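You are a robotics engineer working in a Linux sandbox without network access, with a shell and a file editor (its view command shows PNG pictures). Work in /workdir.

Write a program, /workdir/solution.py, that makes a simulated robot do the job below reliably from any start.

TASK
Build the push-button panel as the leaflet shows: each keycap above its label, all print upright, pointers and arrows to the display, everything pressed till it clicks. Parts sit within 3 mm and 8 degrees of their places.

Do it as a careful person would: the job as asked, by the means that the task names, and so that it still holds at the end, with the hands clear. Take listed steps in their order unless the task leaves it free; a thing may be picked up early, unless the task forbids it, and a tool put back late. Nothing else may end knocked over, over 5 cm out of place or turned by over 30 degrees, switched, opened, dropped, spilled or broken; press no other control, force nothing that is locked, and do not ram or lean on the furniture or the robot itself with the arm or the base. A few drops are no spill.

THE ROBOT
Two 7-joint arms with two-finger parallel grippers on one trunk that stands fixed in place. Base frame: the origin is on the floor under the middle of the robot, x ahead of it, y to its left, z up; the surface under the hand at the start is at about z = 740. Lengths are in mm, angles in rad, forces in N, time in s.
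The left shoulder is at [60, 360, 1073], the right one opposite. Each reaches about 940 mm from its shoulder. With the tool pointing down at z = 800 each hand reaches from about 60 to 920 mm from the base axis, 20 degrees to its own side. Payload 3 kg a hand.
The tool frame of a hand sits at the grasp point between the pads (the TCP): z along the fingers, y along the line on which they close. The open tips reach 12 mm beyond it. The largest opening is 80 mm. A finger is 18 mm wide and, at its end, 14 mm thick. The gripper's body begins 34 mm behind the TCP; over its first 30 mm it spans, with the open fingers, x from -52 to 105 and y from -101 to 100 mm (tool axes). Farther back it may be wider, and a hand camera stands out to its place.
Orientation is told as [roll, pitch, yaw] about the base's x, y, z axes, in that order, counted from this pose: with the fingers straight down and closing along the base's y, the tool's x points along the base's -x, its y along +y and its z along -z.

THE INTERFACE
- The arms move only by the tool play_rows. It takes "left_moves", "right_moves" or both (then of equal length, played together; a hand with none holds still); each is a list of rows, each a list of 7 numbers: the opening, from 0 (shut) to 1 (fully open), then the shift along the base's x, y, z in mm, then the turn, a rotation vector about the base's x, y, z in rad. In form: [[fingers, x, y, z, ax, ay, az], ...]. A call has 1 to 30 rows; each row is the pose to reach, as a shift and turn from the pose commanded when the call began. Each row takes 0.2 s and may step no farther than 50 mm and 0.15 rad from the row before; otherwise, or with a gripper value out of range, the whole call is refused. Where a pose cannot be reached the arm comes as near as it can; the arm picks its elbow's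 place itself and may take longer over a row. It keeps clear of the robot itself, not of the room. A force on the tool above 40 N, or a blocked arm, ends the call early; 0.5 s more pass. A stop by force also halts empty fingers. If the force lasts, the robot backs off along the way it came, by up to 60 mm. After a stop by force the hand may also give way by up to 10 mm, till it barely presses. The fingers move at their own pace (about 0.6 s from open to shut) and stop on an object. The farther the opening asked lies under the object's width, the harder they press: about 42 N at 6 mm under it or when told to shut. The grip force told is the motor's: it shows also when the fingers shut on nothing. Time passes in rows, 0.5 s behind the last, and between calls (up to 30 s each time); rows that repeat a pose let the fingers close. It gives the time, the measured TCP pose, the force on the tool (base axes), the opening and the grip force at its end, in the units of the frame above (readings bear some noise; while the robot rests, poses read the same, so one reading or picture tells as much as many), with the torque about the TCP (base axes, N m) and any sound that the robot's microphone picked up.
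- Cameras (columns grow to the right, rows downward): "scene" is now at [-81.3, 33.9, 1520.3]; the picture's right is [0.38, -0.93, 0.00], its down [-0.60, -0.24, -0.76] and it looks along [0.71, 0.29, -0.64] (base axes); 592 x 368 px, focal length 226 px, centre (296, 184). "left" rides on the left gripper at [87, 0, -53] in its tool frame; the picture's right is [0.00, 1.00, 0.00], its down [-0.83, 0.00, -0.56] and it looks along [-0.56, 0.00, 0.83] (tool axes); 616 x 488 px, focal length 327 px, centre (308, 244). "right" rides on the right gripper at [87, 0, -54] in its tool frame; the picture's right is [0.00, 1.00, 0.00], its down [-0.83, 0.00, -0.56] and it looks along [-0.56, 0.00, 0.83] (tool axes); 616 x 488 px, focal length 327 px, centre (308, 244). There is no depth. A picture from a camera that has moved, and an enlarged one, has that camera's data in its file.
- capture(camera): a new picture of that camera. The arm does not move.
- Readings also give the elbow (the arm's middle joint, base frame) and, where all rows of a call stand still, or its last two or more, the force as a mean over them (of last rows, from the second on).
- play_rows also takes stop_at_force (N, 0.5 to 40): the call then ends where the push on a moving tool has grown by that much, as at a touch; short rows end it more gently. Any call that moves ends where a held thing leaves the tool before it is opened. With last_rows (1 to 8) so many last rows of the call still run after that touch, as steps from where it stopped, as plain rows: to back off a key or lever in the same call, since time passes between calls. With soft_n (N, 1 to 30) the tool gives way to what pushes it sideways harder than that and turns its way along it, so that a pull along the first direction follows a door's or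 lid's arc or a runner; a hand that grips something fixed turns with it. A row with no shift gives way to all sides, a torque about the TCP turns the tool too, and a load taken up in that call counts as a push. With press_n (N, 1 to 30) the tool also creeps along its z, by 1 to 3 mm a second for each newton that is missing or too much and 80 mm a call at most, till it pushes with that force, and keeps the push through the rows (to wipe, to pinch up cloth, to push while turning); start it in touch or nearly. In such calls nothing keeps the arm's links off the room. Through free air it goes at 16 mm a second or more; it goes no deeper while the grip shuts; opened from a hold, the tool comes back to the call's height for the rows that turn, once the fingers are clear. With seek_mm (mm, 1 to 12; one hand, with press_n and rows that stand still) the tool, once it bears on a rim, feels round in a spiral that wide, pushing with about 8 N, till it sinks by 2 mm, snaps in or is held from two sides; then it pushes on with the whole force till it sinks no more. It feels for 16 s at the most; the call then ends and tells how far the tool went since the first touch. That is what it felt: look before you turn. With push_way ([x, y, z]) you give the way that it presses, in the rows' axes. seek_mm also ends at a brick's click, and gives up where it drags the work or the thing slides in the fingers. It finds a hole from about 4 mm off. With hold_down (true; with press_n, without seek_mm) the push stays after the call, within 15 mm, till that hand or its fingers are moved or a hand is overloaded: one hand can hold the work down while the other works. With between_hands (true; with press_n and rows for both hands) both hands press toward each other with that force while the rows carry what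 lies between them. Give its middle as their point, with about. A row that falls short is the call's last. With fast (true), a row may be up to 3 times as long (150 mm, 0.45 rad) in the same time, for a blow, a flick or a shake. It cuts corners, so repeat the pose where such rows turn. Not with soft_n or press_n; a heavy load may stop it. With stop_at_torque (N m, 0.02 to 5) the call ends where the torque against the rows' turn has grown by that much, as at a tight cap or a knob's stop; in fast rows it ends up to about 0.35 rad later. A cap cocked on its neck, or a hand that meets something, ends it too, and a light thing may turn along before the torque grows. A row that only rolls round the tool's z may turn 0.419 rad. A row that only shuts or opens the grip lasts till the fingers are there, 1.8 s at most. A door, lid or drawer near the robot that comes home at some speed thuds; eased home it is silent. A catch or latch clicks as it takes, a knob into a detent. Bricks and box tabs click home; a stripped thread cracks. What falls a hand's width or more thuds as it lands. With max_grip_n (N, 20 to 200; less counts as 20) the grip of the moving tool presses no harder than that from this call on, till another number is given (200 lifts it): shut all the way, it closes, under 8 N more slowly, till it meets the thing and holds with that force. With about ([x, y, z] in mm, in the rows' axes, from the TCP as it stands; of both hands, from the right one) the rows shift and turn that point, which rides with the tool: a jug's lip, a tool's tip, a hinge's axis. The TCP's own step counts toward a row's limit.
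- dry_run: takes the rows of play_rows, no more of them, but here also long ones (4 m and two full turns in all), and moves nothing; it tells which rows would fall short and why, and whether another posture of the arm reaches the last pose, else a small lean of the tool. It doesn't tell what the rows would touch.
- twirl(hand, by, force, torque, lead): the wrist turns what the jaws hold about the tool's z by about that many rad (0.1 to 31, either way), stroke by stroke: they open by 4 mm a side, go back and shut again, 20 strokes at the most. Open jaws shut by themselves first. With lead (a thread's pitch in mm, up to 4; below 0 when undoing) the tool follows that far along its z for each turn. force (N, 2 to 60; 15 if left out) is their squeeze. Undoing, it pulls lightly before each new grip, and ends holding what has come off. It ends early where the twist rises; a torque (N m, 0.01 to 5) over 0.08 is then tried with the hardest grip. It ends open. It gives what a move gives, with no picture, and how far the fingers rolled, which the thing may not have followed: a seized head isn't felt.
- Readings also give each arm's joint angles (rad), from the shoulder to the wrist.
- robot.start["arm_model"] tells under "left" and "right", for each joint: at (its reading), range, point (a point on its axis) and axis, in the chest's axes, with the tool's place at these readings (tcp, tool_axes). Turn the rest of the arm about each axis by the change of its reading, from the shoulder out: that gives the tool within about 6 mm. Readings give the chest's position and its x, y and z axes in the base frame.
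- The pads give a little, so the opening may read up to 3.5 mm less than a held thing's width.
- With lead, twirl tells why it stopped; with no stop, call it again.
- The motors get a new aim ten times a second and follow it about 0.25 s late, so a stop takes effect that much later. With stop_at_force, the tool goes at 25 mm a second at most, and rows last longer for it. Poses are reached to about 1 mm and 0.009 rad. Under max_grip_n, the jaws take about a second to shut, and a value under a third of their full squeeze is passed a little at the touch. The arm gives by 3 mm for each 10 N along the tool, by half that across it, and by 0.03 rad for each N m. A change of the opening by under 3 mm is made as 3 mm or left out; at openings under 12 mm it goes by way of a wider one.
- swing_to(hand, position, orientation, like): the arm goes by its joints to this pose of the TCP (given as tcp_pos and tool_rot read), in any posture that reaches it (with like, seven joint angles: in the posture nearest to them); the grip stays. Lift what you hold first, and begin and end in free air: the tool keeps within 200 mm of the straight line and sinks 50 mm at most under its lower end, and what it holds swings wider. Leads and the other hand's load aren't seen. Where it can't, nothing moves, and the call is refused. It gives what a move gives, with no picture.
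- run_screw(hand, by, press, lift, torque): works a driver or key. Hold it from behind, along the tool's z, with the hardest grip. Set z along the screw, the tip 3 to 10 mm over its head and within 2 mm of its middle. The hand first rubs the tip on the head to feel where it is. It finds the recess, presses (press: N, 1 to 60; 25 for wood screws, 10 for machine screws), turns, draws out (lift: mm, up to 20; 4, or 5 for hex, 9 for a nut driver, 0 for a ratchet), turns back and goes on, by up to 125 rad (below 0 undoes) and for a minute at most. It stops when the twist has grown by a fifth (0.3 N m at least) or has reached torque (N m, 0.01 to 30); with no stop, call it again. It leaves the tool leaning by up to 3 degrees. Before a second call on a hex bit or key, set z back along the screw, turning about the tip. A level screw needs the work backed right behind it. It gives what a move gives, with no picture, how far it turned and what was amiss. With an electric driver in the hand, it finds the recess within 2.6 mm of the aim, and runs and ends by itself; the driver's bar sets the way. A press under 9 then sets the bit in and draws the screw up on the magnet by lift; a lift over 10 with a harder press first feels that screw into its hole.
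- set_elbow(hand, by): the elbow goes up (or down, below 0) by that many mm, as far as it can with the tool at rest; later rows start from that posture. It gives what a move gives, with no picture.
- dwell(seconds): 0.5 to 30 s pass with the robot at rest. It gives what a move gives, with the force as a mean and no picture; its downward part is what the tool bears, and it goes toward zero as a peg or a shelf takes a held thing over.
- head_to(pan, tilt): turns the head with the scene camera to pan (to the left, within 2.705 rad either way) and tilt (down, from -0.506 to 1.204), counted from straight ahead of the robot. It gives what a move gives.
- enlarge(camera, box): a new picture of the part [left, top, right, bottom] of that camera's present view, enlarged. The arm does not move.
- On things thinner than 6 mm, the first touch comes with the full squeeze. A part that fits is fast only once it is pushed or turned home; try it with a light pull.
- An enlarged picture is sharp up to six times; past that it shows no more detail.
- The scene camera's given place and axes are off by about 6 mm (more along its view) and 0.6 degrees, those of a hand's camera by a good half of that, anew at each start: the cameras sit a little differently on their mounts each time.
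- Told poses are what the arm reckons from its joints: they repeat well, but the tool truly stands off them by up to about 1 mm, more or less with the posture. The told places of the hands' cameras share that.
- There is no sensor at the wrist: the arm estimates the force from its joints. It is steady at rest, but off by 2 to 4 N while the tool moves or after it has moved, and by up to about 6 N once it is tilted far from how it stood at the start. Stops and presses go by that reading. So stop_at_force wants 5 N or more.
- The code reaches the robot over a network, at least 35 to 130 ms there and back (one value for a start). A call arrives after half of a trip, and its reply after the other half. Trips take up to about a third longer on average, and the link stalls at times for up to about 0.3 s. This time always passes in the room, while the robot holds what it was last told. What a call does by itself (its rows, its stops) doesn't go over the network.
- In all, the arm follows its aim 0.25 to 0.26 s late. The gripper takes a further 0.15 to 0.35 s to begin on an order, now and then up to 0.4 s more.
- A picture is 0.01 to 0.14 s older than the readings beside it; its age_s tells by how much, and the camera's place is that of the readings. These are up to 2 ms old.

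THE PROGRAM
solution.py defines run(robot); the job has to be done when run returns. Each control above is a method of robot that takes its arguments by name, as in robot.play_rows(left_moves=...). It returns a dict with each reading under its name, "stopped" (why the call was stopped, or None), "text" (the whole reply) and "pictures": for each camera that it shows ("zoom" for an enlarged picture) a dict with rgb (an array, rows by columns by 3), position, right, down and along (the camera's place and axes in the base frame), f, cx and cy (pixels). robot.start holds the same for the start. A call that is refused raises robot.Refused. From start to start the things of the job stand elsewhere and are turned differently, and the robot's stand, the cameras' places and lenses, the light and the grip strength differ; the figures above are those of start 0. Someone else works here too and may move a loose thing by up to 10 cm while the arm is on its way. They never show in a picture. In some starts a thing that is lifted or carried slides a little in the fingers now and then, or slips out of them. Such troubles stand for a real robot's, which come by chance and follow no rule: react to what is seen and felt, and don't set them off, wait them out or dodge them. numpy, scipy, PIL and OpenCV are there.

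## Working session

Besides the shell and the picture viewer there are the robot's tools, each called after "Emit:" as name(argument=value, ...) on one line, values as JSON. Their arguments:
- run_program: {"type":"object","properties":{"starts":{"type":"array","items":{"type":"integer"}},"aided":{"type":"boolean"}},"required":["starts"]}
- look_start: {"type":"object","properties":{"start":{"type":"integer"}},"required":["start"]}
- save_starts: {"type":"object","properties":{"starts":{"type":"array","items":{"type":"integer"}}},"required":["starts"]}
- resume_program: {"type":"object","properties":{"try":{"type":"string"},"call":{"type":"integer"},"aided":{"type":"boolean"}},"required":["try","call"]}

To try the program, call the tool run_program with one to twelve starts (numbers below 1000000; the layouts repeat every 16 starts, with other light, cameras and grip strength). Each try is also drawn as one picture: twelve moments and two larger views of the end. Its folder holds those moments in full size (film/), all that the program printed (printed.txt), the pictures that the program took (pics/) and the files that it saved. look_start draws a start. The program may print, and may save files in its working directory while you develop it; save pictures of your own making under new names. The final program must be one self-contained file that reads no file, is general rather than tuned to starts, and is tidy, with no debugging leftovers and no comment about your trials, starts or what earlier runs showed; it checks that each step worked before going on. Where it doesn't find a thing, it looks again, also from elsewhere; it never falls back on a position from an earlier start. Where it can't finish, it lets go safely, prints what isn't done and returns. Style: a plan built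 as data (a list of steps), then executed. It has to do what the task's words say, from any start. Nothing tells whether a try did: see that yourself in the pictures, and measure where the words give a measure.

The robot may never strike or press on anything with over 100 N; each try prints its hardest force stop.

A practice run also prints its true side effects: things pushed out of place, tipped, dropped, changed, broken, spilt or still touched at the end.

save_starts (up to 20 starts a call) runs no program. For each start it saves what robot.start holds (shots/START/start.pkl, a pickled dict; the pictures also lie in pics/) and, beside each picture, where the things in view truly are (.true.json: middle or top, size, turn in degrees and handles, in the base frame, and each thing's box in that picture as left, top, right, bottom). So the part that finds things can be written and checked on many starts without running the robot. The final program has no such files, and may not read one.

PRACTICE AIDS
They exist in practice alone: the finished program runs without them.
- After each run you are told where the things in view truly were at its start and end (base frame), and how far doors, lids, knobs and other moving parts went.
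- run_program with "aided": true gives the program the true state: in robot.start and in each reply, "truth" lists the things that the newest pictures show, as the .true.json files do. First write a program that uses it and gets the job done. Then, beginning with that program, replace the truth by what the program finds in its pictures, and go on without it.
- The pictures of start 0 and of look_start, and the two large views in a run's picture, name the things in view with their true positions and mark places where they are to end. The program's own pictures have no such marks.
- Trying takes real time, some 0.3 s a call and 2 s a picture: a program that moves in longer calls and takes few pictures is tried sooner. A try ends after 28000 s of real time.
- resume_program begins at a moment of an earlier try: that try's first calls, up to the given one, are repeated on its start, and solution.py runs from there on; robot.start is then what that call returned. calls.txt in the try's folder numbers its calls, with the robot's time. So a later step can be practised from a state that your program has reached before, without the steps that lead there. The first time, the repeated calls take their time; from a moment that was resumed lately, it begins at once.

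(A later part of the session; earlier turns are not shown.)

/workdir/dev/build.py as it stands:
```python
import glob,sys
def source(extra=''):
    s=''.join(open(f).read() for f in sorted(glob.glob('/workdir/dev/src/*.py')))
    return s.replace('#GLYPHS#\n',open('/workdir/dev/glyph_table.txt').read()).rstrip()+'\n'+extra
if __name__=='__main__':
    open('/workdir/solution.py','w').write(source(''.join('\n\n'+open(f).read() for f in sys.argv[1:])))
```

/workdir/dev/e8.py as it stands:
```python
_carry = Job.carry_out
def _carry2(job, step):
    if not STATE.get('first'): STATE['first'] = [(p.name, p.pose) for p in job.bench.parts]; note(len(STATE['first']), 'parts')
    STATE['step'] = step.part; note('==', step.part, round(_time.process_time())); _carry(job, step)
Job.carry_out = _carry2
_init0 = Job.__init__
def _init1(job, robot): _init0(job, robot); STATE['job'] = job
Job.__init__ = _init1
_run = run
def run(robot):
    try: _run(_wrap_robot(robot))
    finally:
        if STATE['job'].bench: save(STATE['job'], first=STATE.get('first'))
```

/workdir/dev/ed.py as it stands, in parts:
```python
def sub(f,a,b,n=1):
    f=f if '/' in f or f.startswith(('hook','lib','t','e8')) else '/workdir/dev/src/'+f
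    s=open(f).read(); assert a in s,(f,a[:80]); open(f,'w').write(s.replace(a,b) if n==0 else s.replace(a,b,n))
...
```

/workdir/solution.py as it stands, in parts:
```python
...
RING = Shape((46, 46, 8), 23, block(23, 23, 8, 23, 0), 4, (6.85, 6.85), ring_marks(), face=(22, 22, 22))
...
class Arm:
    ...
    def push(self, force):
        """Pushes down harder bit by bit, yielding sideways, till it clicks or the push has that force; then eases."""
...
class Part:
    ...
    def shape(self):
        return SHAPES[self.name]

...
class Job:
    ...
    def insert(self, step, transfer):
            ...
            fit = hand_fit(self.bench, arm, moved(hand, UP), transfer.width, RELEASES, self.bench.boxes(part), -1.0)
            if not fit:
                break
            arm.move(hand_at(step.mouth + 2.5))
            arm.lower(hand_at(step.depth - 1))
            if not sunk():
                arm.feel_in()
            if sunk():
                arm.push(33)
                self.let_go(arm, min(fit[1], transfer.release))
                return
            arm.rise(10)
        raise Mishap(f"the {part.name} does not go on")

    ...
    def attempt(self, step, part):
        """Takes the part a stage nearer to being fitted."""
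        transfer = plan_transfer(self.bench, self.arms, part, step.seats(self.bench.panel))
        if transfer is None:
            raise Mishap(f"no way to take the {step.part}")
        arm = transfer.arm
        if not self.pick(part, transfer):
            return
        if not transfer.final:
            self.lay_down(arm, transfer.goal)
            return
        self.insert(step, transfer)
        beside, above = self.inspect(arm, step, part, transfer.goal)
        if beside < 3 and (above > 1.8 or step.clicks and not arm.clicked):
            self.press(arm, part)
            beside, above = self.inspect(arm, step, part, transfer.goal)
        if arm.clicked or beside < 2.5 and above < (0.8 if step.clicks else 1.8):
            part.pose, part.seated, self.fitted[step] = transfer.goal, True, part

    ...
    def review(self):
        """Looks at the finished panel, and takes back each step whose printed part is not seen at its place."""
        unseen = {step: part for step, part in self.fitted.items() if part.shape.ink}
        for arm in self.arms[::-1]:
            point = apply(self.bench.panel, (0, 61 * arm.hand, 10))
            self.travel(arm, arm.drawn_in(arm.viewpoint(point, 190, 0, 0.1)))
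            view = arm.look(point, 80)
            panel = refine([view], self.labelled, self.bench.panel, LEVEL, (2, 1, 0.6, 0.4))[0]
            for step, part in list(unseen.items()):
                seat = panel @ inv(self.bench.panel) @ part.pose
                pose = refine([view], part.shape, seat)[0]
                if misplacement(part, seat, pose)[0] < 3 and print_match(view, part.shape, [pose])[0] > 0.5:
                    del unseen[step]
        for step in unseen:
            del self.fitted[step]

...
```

```bash
cd /workdir; cat dev/src/f_find.py dev/src/g_bench.py; cat dev/odd.sh; ls
```

```text
# ---------------------------------------------------------------- finding the panel and the parts

BARE_PANEL, LEAFLET_FOOT = bare_panel(), leaflet_foot()
FAMILIES = [list(CAP_PRINTS), ["blue ring", "orange ring"], ["display"], ["bezel"], ["knob"], ["spring"], ["OPEN"]]
TWINS = {"6": "9", "9": "6", "0": "0"}  # what a digit nearly looks like upside down


@dataclass(eq=False)
class Part:
    name: str
    pose: np.ndarray
    seated: bool = False
    sightings: int = 0

    @property
    def shape(self):
        return SHAPES[self.name]

    @property
    def middle(self):
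        return apply(self.pose, self.shape.middle)

    def corners(self, margin=0.0):
        """Points whose hull holds the part."""
        half, height = self.shape.size[:2] / 2 + margin, self.shape.size[2]
        loop = oblong(*half, self.shape.corner + margin)
        return apply(self.pose, np.concatenate([np.c_[loop, np.full(len(loop), z)] for z in (0, height + margin)]))


def find_panel(view, near, reach, turn, rise):
    """The panel's pose within reach, turn and rise of a guess, and how much of it the picture bears out."""
    cell = 3.0 if reach > 60 else 2.0
    poses = [moved(near, UP * z, UP * yaw) for z in np.linspace(-rise, rise, 1 + 2 * int(rise / 4))
             for yaw in np.linspace(-turn, turn, 1 + 2 * int(turn / 0.02))]
    fits = [refine([view], BARE_PANEL, pose, (9, 9, 9, 0.02, 0.02, 1), reaches=(3, 2, 2, 1, 1))
            for _, pose in search(view, BARE_PANEL, poses, reach, cell, count=3)]
    return max(fits, key=lambda fit: fit[1])


def read_labels(view, panel):
    """Reads the label under each key stem; gives each word's stem, or None if the picture doesn't tell."""
    scores = np.zeros((len(CAP_PRINTS), len(KEY_STEMS)))
    for k, text in enumerate(CAP_PRINTS):
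        label = Shape((9, 26, 0), 0, np.zeros((0, 11)), ink=word(text, *LABELS[text]), dark=True, face=(4.5, 13))
        for j, (x, y) in enumerate(KEY_STEMS):
            shifts = grid(np.arange(-1, 1.1, 0.5), np.arange(-1, 1.1, 0.5), [0]).reshape(-1, 3)
            scores[k, j] = print_match(view, label, [panel @ frame(at) for at in shifts + (x - LABEL_BELOW_STEM, y, 0)]).max()
    words, stems = linear_sum_assignment(-scores)
    if scores[words, stems].min() < 0.6:
        return None
    return {text: KEY_STEMS[j] for text, j in zip(CAP_PRINTS, stems)}


def fit_camera(sightings, panel):
    """The camera's error and the panel's pose that best explain (camera's told pose, panel as it saw it) pairs."""
    corners = grid((-60, 45), (-100, 100), [0]).reshape(-1, 3)
    doubt = np.array([5, 5, 5, 0.01, 0.01, 0.01, 20, 20, 0.5, 0.03])

    def unpack(x):
        x = x * doubt
        return moved(np.eye(4), x[:3], x[3:6]), frame(panel[:3, 3] + x[6:9], heading(panel) + x[9])

    def errors(x):
        error, trial_panel = unpack(x)
        result = [x]
        for told, seen in sightings:
            expected, observed = apply(inv(told @ error) @ trial_panel, corners), apply(seen, corners)
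            result.append((expected[:, :2] / expected[:, 2:] * observed[:, 2:] - observed[:, :2]).ravel() / 0.3)
        return np.concatenate(result)

    fit = least_squares(errors, np.zeros(10), loss="soft_l1", f_scale=2)
    return *unpack(fit.x), 0.3 * np.sqrt(np.mean(fit.fun[10:] ** 2))


def find_leaflet(view, near):
    """The pose of a standing leaflet's foot near a guess, and how much of it the picture bears out."""
    _, pose = search(view, LEAFLET_FOOT, [moved(near, turn=UP * yaw) for yaw in np.arange(-0.15, 0.15, 0.01)], 45, 2.0)[0]
    return refine([view], LEAFLET_FOOT, pose, reaches=(3, 2, 1))


def sureness(view, shape, pose, share):
    """Above 0 where the picture bears out both the edges and the print of a fitted shape."""
    if not shape.ink:
        return share - 0.6
    return min(print_match(view, shape, [pose])[0] - 0.65, share - 0.5)


def locate(view, shape, guess, others):
    """The shape's pose near a guess or else near one of the other poses; None if the picture shows it nowhere."""
    fits = [refine([view], shape, guess, LOOSE)]
    if fits[0][1] < 0.88 or sureness(view, shape, *fits[0]) < 0:
        fits[0] = fits[0][0], fits[0][1] + 0.04
        fits += [refine([view], shape, rough, LOOSE) for _, rough in search(view, shape, others, 6, None, True, 5)]
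    fits = [fit for fit in fits if sureness(view, shape, *fit) > 0]
    return max(fits, key=lambda fit: fit[1])[0] if fits else None


def identify(view, near, reach, families=FAMILIES):
    """The part that stands within reach of a point, or None."""
    found = []
    for names in families:
        shape = SHAPES[names[0]]
        yaws = np.arange(0, 2 * pi / shape.folds, 0.5 if shape.folds == 1 else 0.09)
        scored = search(view, shape, [frame(near, yaw) for yaw in yaws], reach, count=5)
        score, rough = scored[0]
        if score < 0.2:
            continue
        guesses = [(score, names[0], pose) for score, pose in scored]
        if shape is RING:
            red, _, blue = np.median(view.colours(view.pixels(apply(rough, shape.face))[None])[0], axis=0)
            names = ["blue ring" if blue > red else "orange ring"]
        if shape.ink:
            turns = [rough @ frame(yaw=2 * pi * k / shape.folds) for k in range(shape.folds)]
            guesses = [(match, name, pose) for name in names
                       for match, pose in zip(print_match(view, SHAPES[name], turns), turns)]
        for _, name, pose in sorted(guesses, key=lambda guess: -guess[0])[:2 if shape.ink and len(names) == 1 else 5]:
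            pose, share = refine([view], SHAPES[name], pose)
            sure = sureness(view, SHAPES[name], pose, share)
            found.append((sure + (sure > 0 and bool(shape.ink)), name, pose))
    sure, name, pose = max(found, key=lambda item: item[0], default=(0, None, None))
    if sure <= 0:
        return None
    if name in TWINS:
        readings = [Part(name, pose), Part(TWINS[name], pose @ frame(yaw=pi))]
        return min(readings, key=lambda part: print_misfit(view, part.shape, refine([view], part.shape, part.pose)[0]))
    return Part(name, pose)


CELL = 1.5
MAP_X, MAP_Y = np.arange(-380, 330, CELL), np.arange(-640, 640, CELL)


def rough_patches(view, plane):
    """Which cells of a level plane the view shows well, and which of them show an edge rather than plain table."""
    slope = np.hypot(*(norm(cv2.Sobel(view.rgb, cv2.CV_32F, *way), axis=2) for way in ((1, 0), (0, 1)))) / 8
    seen = view.shows(plane) & (unit(view.eye - plane)[..., 2] > 0.64)
    slope = cv2.remap(slope, np.float32(view.pixels(plane)), None, cv2.INTER_LINEAR)
    rough = np.uint8((slope > 3.2 * np.percentile(slope[seen], 40) + 2) & seen) if seen.any() else np.uint8(seen)
    lines = cv2.morphologyEx(cv2.dilate(rough, np.ones((3, 3))), cv2.MORPH_OPEN, np.ones((91, 1)))
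    return seen, cv2.morphologyEx(np.uint8(rough > lines), cv2.MORPH_CLOSE, np.ones((7, 7)))


# ---------------------------------------------------------------- the bench and the ways to move on it

CLUTTER_HEIGHT = 25.0   # taken for whatever lies on the table and is not a part
RELEASES = (6, 4, 2.4)  # by how much the fingers may open to leave a part on the panel


def filled(low, high, step):
    """Points that fill a box."""
    return grid(*(np.linspace(a, b, 2 + int((b - a) / step)) for a, b in zip(low, high))).reshape(-1, 3)


def finger_points(opening):
    """Points on the undersides of both fingers."""
    finger = np.r_[filled((-9, 0, -TIP), (9, 14, -TIP), 4), filled((-9.5, 0, 0), (9.5, 14, 9), 10),
                   filled((-11, 21, 18), (11, 21, 18), 5), filled((-12, 28, 27), (12, 28, 27), 5)]
    finger = np.unique(finger, axis=0) + (0, opening / 2, 0)
    return np.r_[finger, finger * (1, -1, 1)]


def body_points(arm):
    """Points on the gripper's body, its camera and the wrist."""
    shell = [trace(oblong(*half), z, 10)[0] for half, z in
             [((14, 92), 34), ((20, 103), 46), ((32, 103), 100), ((48, 95, 48), 120), ((50, 50, 50), 200)]]
    sensor = filled((29, -18, 43), (53, 18, 88), 12)
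    camera = apply(arm.mount, filled((-16, -16, -32), (16, 16, 3), 16))
    return np.concatenate([*shell, sensor, camera])


class Bench:
    """What is known of the work place: the panel, the leaflets, the parts and what else lies on the table."""

    def __init__(self, panel):
        self.panel, self.parts, self.leaflets = panel, [], {}
        self.plane = apply(panel, grid(MAP_X, MAP_Y, [5 - PLATE_HEIGHT])[:, :, 0])
        self.clutter = np.zeros(self.plane.shape[:2], np.uint8)
        self.clutter_gap = np.full(self.clutter.shape, 1e3)
        self.table = panel[2, 3] - PLATE_HEIGHT

    def fixed_bodies(self):
        """The panel and the leaflets, as the corners of convex bodies."""
        slabs = [apply(self.panel, grid((-a - 3, a + 3), (-b - 3, b + 3), (-PLATE_HEIGHT, top + 1)).reshape(-1, 3))
                 for _, _, a, b, top in SLABS + [(0, 0, 62, 104, 8)]]
        depth, height = LEAFLET_LENGTH * np.sin(LEAFLET_LEAN), LEAFLET_LENGTH * np.cos(LEAFLET_LEAN)
        wedge = [(x, sign * (LEAFLET_WIDTH / 2 + 8), z) for x, z in [(-4, 0), (depth - 4, height), (depth + 40, 0)]
                 for sign in (1, -1)]
        return slabs + [apply(leaflet, wedge) for leaflet in self.leaflets.values()]

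    def cells(self, points):
        """The rows and columns of the table's map at which the points lie."""
        cells = np.rint((apply(inv(self.panel), points)[..., :2] - (MAP_X[0], MAP_Y[0])) / CELL).astype(np.int32)
        return np.clip(cells, 0, np.int32(self.clutter.shape) - 1)

    def forget_missing(self, seen, rough):
        """Forgets the loose parts in whose places a picture shows plain table."""
        for part in self.parts[:]:
            under = tuple(self.cells(apply(part.pose, filled(-part.shape.size / 2, part.shape.size / 2, 4))).T)
            if not part.seated and seen[under].all() and rough[under].mean() < 0.1:
                self.parts.remove(part)

    def note_clutter(self, seen, rough):
        """Notes what a picture shows on the table besides the parts and their shadows."""
        self.clutter[seen] = cv2.morphologyEx(rough, cv2.MORPH_OPEN, np.ones((4, 4)))[seen]
        for part in self.parts:
            cv2.fillConvexPoly(self.clutter, cv2.convexHull(self.cells(part.corners(13.0))[:, ::-1].copy()), 0)
        self.clutter_gap = cv2.distanceTransform(1 - self.clutter, cv2.DIST_L2, 3).clip(0, 99) * CELL

    def boxes(self, without):
        """What stands on the table, as rows of x, y, yaw, half x, half y, corner radius and top."""
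        rows = [(*apply(self.panel, (x, y, 0))[:2], heading(self.panel), a, b, 0, self.panel[2, 3] + top)
                for x, y, a, b, top in SLABS + FITTINGS]
        for part in self.parts:
            if part is not without:
                rows.append((*part.middle[:2], heading(part.pose), *part.shape.size[:2] / 2, part.shape.corner,
                             part.corners()[:, 2].max()))
        return np.array(rows)

    def clearance(self, points, boxes):
        """The least room that the points have sideways; a millimetre or two over a thing counts as room too."""
        def room(side, over):
            return np.maximum(side, 5 * over - 2).min(initial=99)

        gaps = [room(-99, points[:, 2] - self.table)]
        for leaflet in self.leaflets.values():
            x, y, z = apply(inv(leaflet), points).T
            front = z * np.sin(LEAFLET_LEAN) - x * np.cos(LEAFLET_LEAN)
            gaps.append(np.maximum(front - 3, np.abs(y) - LEAFLET_WIDTH / 2 - 7).min())
        low = points[points[:, 2] < boxes[:, 6].max() + 5]
        if len(low):
            beside = self.clutter_gap[tuple(self.cells(low).T)]
            gaps.append(max(0.7, room(beside, low[:, 2] - self.table - CLUTTER_HEIGHT)))
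            span = norm(boxes[:, 3:5], axis=1)[:, None] + 30
            boxes = boxes[((boxes[:, :2] > low[:, :2].min(0) - span) & (boxes[:, :2] < low[:, :2].max(0) + span)).all(1)]
            local = ((low[:, None, :2] - boxes[:, :2]) @ (1, 1j)) * np.exp(-1j * boxes[:, 2])
            out = np.abs([local.real, local.imag]) - (boxes[:, 3:5] - boxes[:, 5:6]).T[:, None]
            side = np.hypot(*np.maximum(out, 0)) + np.minimum(out.max(0), 0) - boxes[:, 5]
            gaps.append(room(side, low[:, None, 2] - boxes[:, 6]))
        return min(gaps)

    def route(self, arm, goal):
        """Poses that take the hand up, over and down to the goal, clear of everything; None if there are none."""
        points = np.r_[finger_points(max(arm.width, arm.opening)), body_points(arm)]
        if arm.load:
            points = np.r_[points, apply(inv(arm.pose), arm.load.corners(1.0))]
        boxes = self.boxes(arm.load)
        for level, back in sorted(itertools.product((32, 45, 60, 80, 120), (0, 50, 100, 170)), key=sum):
            tops = [moved(end, UP * max(0, self.table + level - apply(end, points)[:, 2].min())) for end in (arm.aim, goal)]
            drawn = [moved(top, (-np.clip(top[0, 3] - 420, 0, back), 0, 0)) for top in tops]
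            corners = [tops[0], *drawn, tops[1]]
            checks = [pose for a, b in zip(corners, corners[1:]) for pose in arm.line(a, b, 15)]
            if all(arm.stretch(pose) < STRETCH + 3 for pose in checks) and all(
                    self.clearance(apply(pose, points) - 4 * UP, boxes) > min(6, 1 + 0.1 * self.detour(pose, tops))
                    for pose in checks):
                poses = []
                for a, b in zip([arm.aim] + corners, corners + [goal]):
                    if not np.allclose(a, b):
                        poses += poses[-1:] + arm.line(a, b)
                return poses or [goal]
        return None

    @staticmethod
    def detour(pose, ends):
        """How far the hand has moved from the nearer of the ends."""
        return min(norm(shift) + 100 * norm(turn) for shift, turn in (between(end, pose) for end in ends))


@dataclass
class Transfer:
    """One way to take a part somewhere: grip is the hand's pose in the part's frame, goal the part's new pose."""
    arm: Arm
    grip: np.ndarray
    width: float
    play: float
    cost: float
    goal: np.ndarray = None
    release: float = 0.0
    final: bool = False


SQUARE, LEANING, AWKWARD = range(3)


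def grips(part, style):
    """Ways to hold a standing part, as (hand's pose in its frame, width between the fingers, cost).

    An awkward grip lets the closing fingers turn the part or draw it sideways.
    """
    shape = part.shape
    count = 72 if style == AWKWARD else 24 if shape.round else 4
    pitches = (0, 0.15, -0.15, 0.3, -0.3) + (() if style == SQUARE else (0.45, -0.45, 0.6, 0.75, 0.9))
    for yaw, pitch in itertools.product(np.arange(count) * 2 * pi / count, pitches):
        width = 2 * ((shape.size[:2] / 2 - shape.corner) @ np.abs([np.sin(yaw), np.cos(yaw)]) + shape.corner)
        height = 1.6 + TIP * np.cos(pitch) + 9 * abs(np.sin(pitch))
        cost = 12 * abs(pitch) - 2 * pitch + (0 if shape.round else 9 * abs(np.sin(2 * yaw)) ** 0.5)
        if width > 75:
            continue
        for share in (0, 0.5, -0.5, 1, -1) if style == AWKWARD and width < 50 else (0,):
            side = share * (36 - width / 2)
            span = width + 2 * abs(side)
            yield frame((0, 0, height), yaw, pitch) @ frame((0, side, 0)), span, cost + span / 25 + abs(side) / 6


def hand_fit(bench, arm, hand, width, plays, boxes, least=0.5):
    """The best (cost, extra opening) with which the hand can stand at a pose round a part; None if it cannot."""
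    if not arm.reaches(hand) or not arm.reaches(moved(hand, 40 * UP)):
        return None
    body = bench.clearance(apply(hand, np.r_[body_points(arm), finger_points(width)]), boxes)
    options = []
    for play in plays if body > least else ():
        play = min(play, 80 - width)
        room = min(body, bench.clearance(apply(hand, finger_points(width + play)), boxes))
        if room > least:
            options.append((8 / np.clip(room + 1, 0.5, 6) + 8 / play + max(0, arm.stretch(hand) - STRETCH + 15) / 6, play))
    return min(options, default=None)


def pickups(bench, arms, part, style):
    """The ways to pick a part up where it lies, the best first."""
    boxes, found, limit = bench.boxes(part), [], np.inf
    for (grip, width, cost), arm in itertools.product(sorted(grips(part, style), key=lambda grip: grip[2]), arms):
        fit = cost < limit and hand_fit(bench, arm, part.pose @ grip, width, (12, 8, 5), boxes)
        if fit:
            found.append(Transfer(arm, grip, width, fit[1], cost + fit[0]))
            limit = min(limit, cost + fit[0] + (3 if style == AWKWARD else 20))
    return sorted(found, key=lambda transfer: transfer.cost)


def best_transfer(bench, part, options, goals, plays):
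    """The cheapest of the pickups that can also leave the part at one of the goals."""
    boxes, best = bench.boxes(part), None
    for option in options:
        if best and option.cost + 2 > best.cost:
            break
        for goal in goals:
            fit = hand_fit(bench, option.arm, goal @ option.grip, option.width, plays, boxes)
            if fit:
                turn = abs(option.arm.twist(goal @ option.grip) - option.arm.twist(part.pose @ option.grip))
                cost = option.cost + fit[0] + 0.2 * turn
                if not best or cost < best.cost:
                    best = replace(option, cost=cost, goal=goal, release=fit[1])
    return best


def free_spots(bench, part):
    """Places on the table in front of the panel where the part can be laid down, the roomiest first."""
    boxes = bench.boxes(part)
    spots = [apply(bench.panel, (x, y, -PLATE_HEIGHT)) for x in range(-150, -290, -25) for y in range(-200, 260, 25)]
    ring = np.concatenate([trace(oblong(r, r, r), 2, 8)[0] for r in (10, 25, 40)])

    def merit(spot):
        return min(bench.clearance(spot + ring, boxes), 15) - 0.03 * norm(spot[:2] - (520, 0))

    return sorted(spots, key=lambda spot: -merit(spot))[:6]


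def plan_transfer(bench, arms, part, seats):
    """How to take the part to one of its seats, or else to a spot from where that can be done; or None."""
    direct = best_transfer(bench, part, pickups(bench, arms, part, SQUARE), seats, RELEASES)
    if direct and direct.cost < 17:
        return replace(direct, final=True)
    options = pickups(bench, arms, part, LEANING)
    if not options or options[0].cost > 13:
        options = pickups(bench, arms, part, AWKWARD)
    for spot in free_spots(bench, part) if options else ():
        goals = [frame(spot, k * pi / 4) for k in range(8)]
        while relay := best_transfer(bench, part, options, goals, (10,)):
            here, part.pose = part.pose, relay.goal
            onward = best_transfer(bench, part, pickups(bench, arms, part, SQUARE), seats, RELEASES)
            part.pose = here
            if onward:
                better = not direct or max(onward.cost, relay.cost) < direct.cost - 3
                return relay if better else replace(direct, final=True)
            goals = [goal for goal in goals if goal is not relay.goal]
    return direct and replace(direct, final=True)


#!/bin/bash
# anomalies of runs
for r in "$@"; do for d in /workdir/runs/${r}*; do echo "## $(basename $d) $(cat $d/printed.txt | head -3 | cut -c1-200)"
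awk '/^== /{n=$2} /^  ! (pick|attempt|insert|free_hands)/&&last==$0{next}
/^  ! |LOST|^press|^unwind|pick False|None$|silent/{ if ($0~/silent/ && (n~/blue|orange|spring/)) next; m=$0; sub(/^  ! [a-z_]* /,"! ",m); if (m!=prev) print n": "m; prev=m; next} !/^    /{prev=""}
/^plan_transfer.*False\)/{print n": relay"} /^feel_in/{f++} END{print "feel_in",f}' $d/notes.txt | sed 's/np.float64//; s/  */ /g; s/Mishap//' | cut -c1-200 | tr '\n' ';'; echo; done; done
dev
pics
runs
shots
solution.py
start0
```

```bash
cd /workdir/dev; python - <<'E'
from ed import *
sub('i_work','arm.push(33)','arm.push(33 if step.clicks else 10)')
sub('i_work','if part.shape.ink}','if part.shape.ink and part.shape is not RING}')
sub('i_work','above < (0.8 if step.clicks else 1.8)','above < (1.3 if step.clicks else 1.8)')
E
cat ed.py; cd ..; python dev/build.py dev/hook.py dev/e8.py; python -c "import solution"; grep -n "push(33\|is not RING\|1.3 if" solution.py
```

```text
def sub(f,a,b,n=1):
    f=f if '/' in f or f.startswith(('hook','lib','t','e8')) else '/workdir/dev/src/'+f
    s=open(f).read(); assert a in s,(f,a[:80]); open(f,'w').write(s.replace(a,b) if n==0 else s.replace(a,b,n))
def cut(f,a,b,new):
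    f=f if '/' in f or f.startswith(('hook','lib','t','e8')) else '/workdir/dev/src/'+f
    s=open(f).read(); i=s.index(a); j=s.index(b,i) if b else len(s); open(f,'w').write(s[:i]+new+s[j:])
1375:                arm.push(33)Traceback (most recent call last):
  File "<stdin>", line 2, in <module>
  File "/workdir/dev/ed.py", line 3, in sub
    s=open(f).read(); assert a in s,(f,a[:80]); open(f,'w').write(s.replace(a,b) if n==0 else s.replace(a,b,n))
      ~~~~^^^
FileNotFoundError: [Errno 2] No such file or directory: '/workdir/dev/src/i_work'
```

```bash
cd /workdir/dev; python - <<'E'
from ed import *
sub('i_work.py','arm.push(33)','arm.push(33 if step.clicks else 10)')
sub('i_work.py','if part.shape.ink}','if part.shape.ink and part.shape is not RING}')
sub('i_work.py','above < (0.8 if step.clicks else 1.8)','above < (1.3 if step.clicks else 1.8)')
E
cd ..; python dev/build.py dev/hook.py dev/e8.py; python -c "import solution"; grep -n "push(33\|is not RING\|1.3 if" solution.py
```

```text
1375:                arm.push(33 if step.clicks else 10)
1435:        if arm.clicked or beside < 2.5 and above < (1.3 if step.clicks else 1.8):
1467:        unseen = {step: part for step, part in self.fitted.items() if part.shape.ink and part.shape is not RING}
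```

Emit:
run_program(starts=[18])

```text
start 18: the program ran to its end; ended at 718 s after 614 calls; force stops 0; side effects: none; picture: runs/025_start18/film.png
truly, at the start (base frame, mm): time dial ring middle [447.0, 369.0, 744.0], turned -128.0 degrees; power dial ring middle [768.0, 387.0, 744.0], turned 65.0 degrees; button spring middle [444.0, 183.0, 746.0], turned 122.0 degrees; seven keycap middle [521.0, 18.0, 746.0], turned 5.0 degrees; start keycap middle [441.0, -74.0, 746.0], turned 79.0 degrees; two keycap middle [784.0, -133.0, 746.0], turned -117.0 degrees; four keycap middle [580.0, -52.0, 746.0], turned 105.0 degrees; nine keycap middle [834.0, -226.0, 746.0], turned -70.0 degrees; zero keycap middle [502.0, -205.0, 746.0], turned -100.0 degrees; stop keycap middle [789.0, -376.0, 746.0], turned -9.0 degrees; one keycap middle [483.0, -122.0, 746.0], turned 82.0 degrees; six keycap middle [689.0, -201.0, 746.0], turned 150.0 degrees; three keycap middle [462.0, -18.0, 746.0], turned -158.0 degrees; eight keycap middle [545.0, -227.0, 746.0], turned 127.0 degrees; five keycap middle [772.0, -319.0, 746.0], turned -29.0 degrees; pointer knob middle [927.0, 398.0, 749.0], turned -132.0 degrees
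truly, at the end (base frame, mm): time dial ring middle [717.0, 147.0, 764.0], turned -90.0 degrees; power dial ring middle [717.0, 86.0, 764.0], turned -90.0 degrees; button spring middle [659.0, 117.0, 766.0], turned 110.0 degrees; seven keycap middle [702.0, 31.0, 769.0], turned -90.0 degrees; start keycap middle [667.0, -41.0, 769.0], turned -90.0 degrees; two keycap middle [772.0, -5.0, 769.0], turned -90.0 degrees; four keycap middle [737.0, 31.0, 769.0], turned -90.0 degrees; nine keycap middle [702.0, -41.0, 769.0], turned -89.0 degrees; stop keycap middle [667.0, 31.0, 769.0], turned -90.0 degrees; one keycap middle [772.0, 31.0, 769.0], turned -90.0 degrees; six keycap middle [737.0, -41.0, 769.0], turned -90.0 degrees; three keycap middle [772.0, -41.0, 769.0], turned -89.0 degrees; pointer knob middle [717.0, 87.0, 778.0], turned -90.0 degrees; pointer knob middle [717.0, 147.0, 778.0], turned -90.0 degrees; clock display middle [768.0, 117.0, 766.0], turned -90.0 degrees; display bezel middle [768.0, 117.0, 767.0], turned 90.0 degrees
The panel is built.
```

```bash
cd /workdir/dev; ./odd.sh 025; ls ../runs | tail -3
```

```text
## 025_start18 The panel is built.
knob: relay;2: relay;9: relay;feel_in 11;
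023_start25
024_start16
025_start18
```

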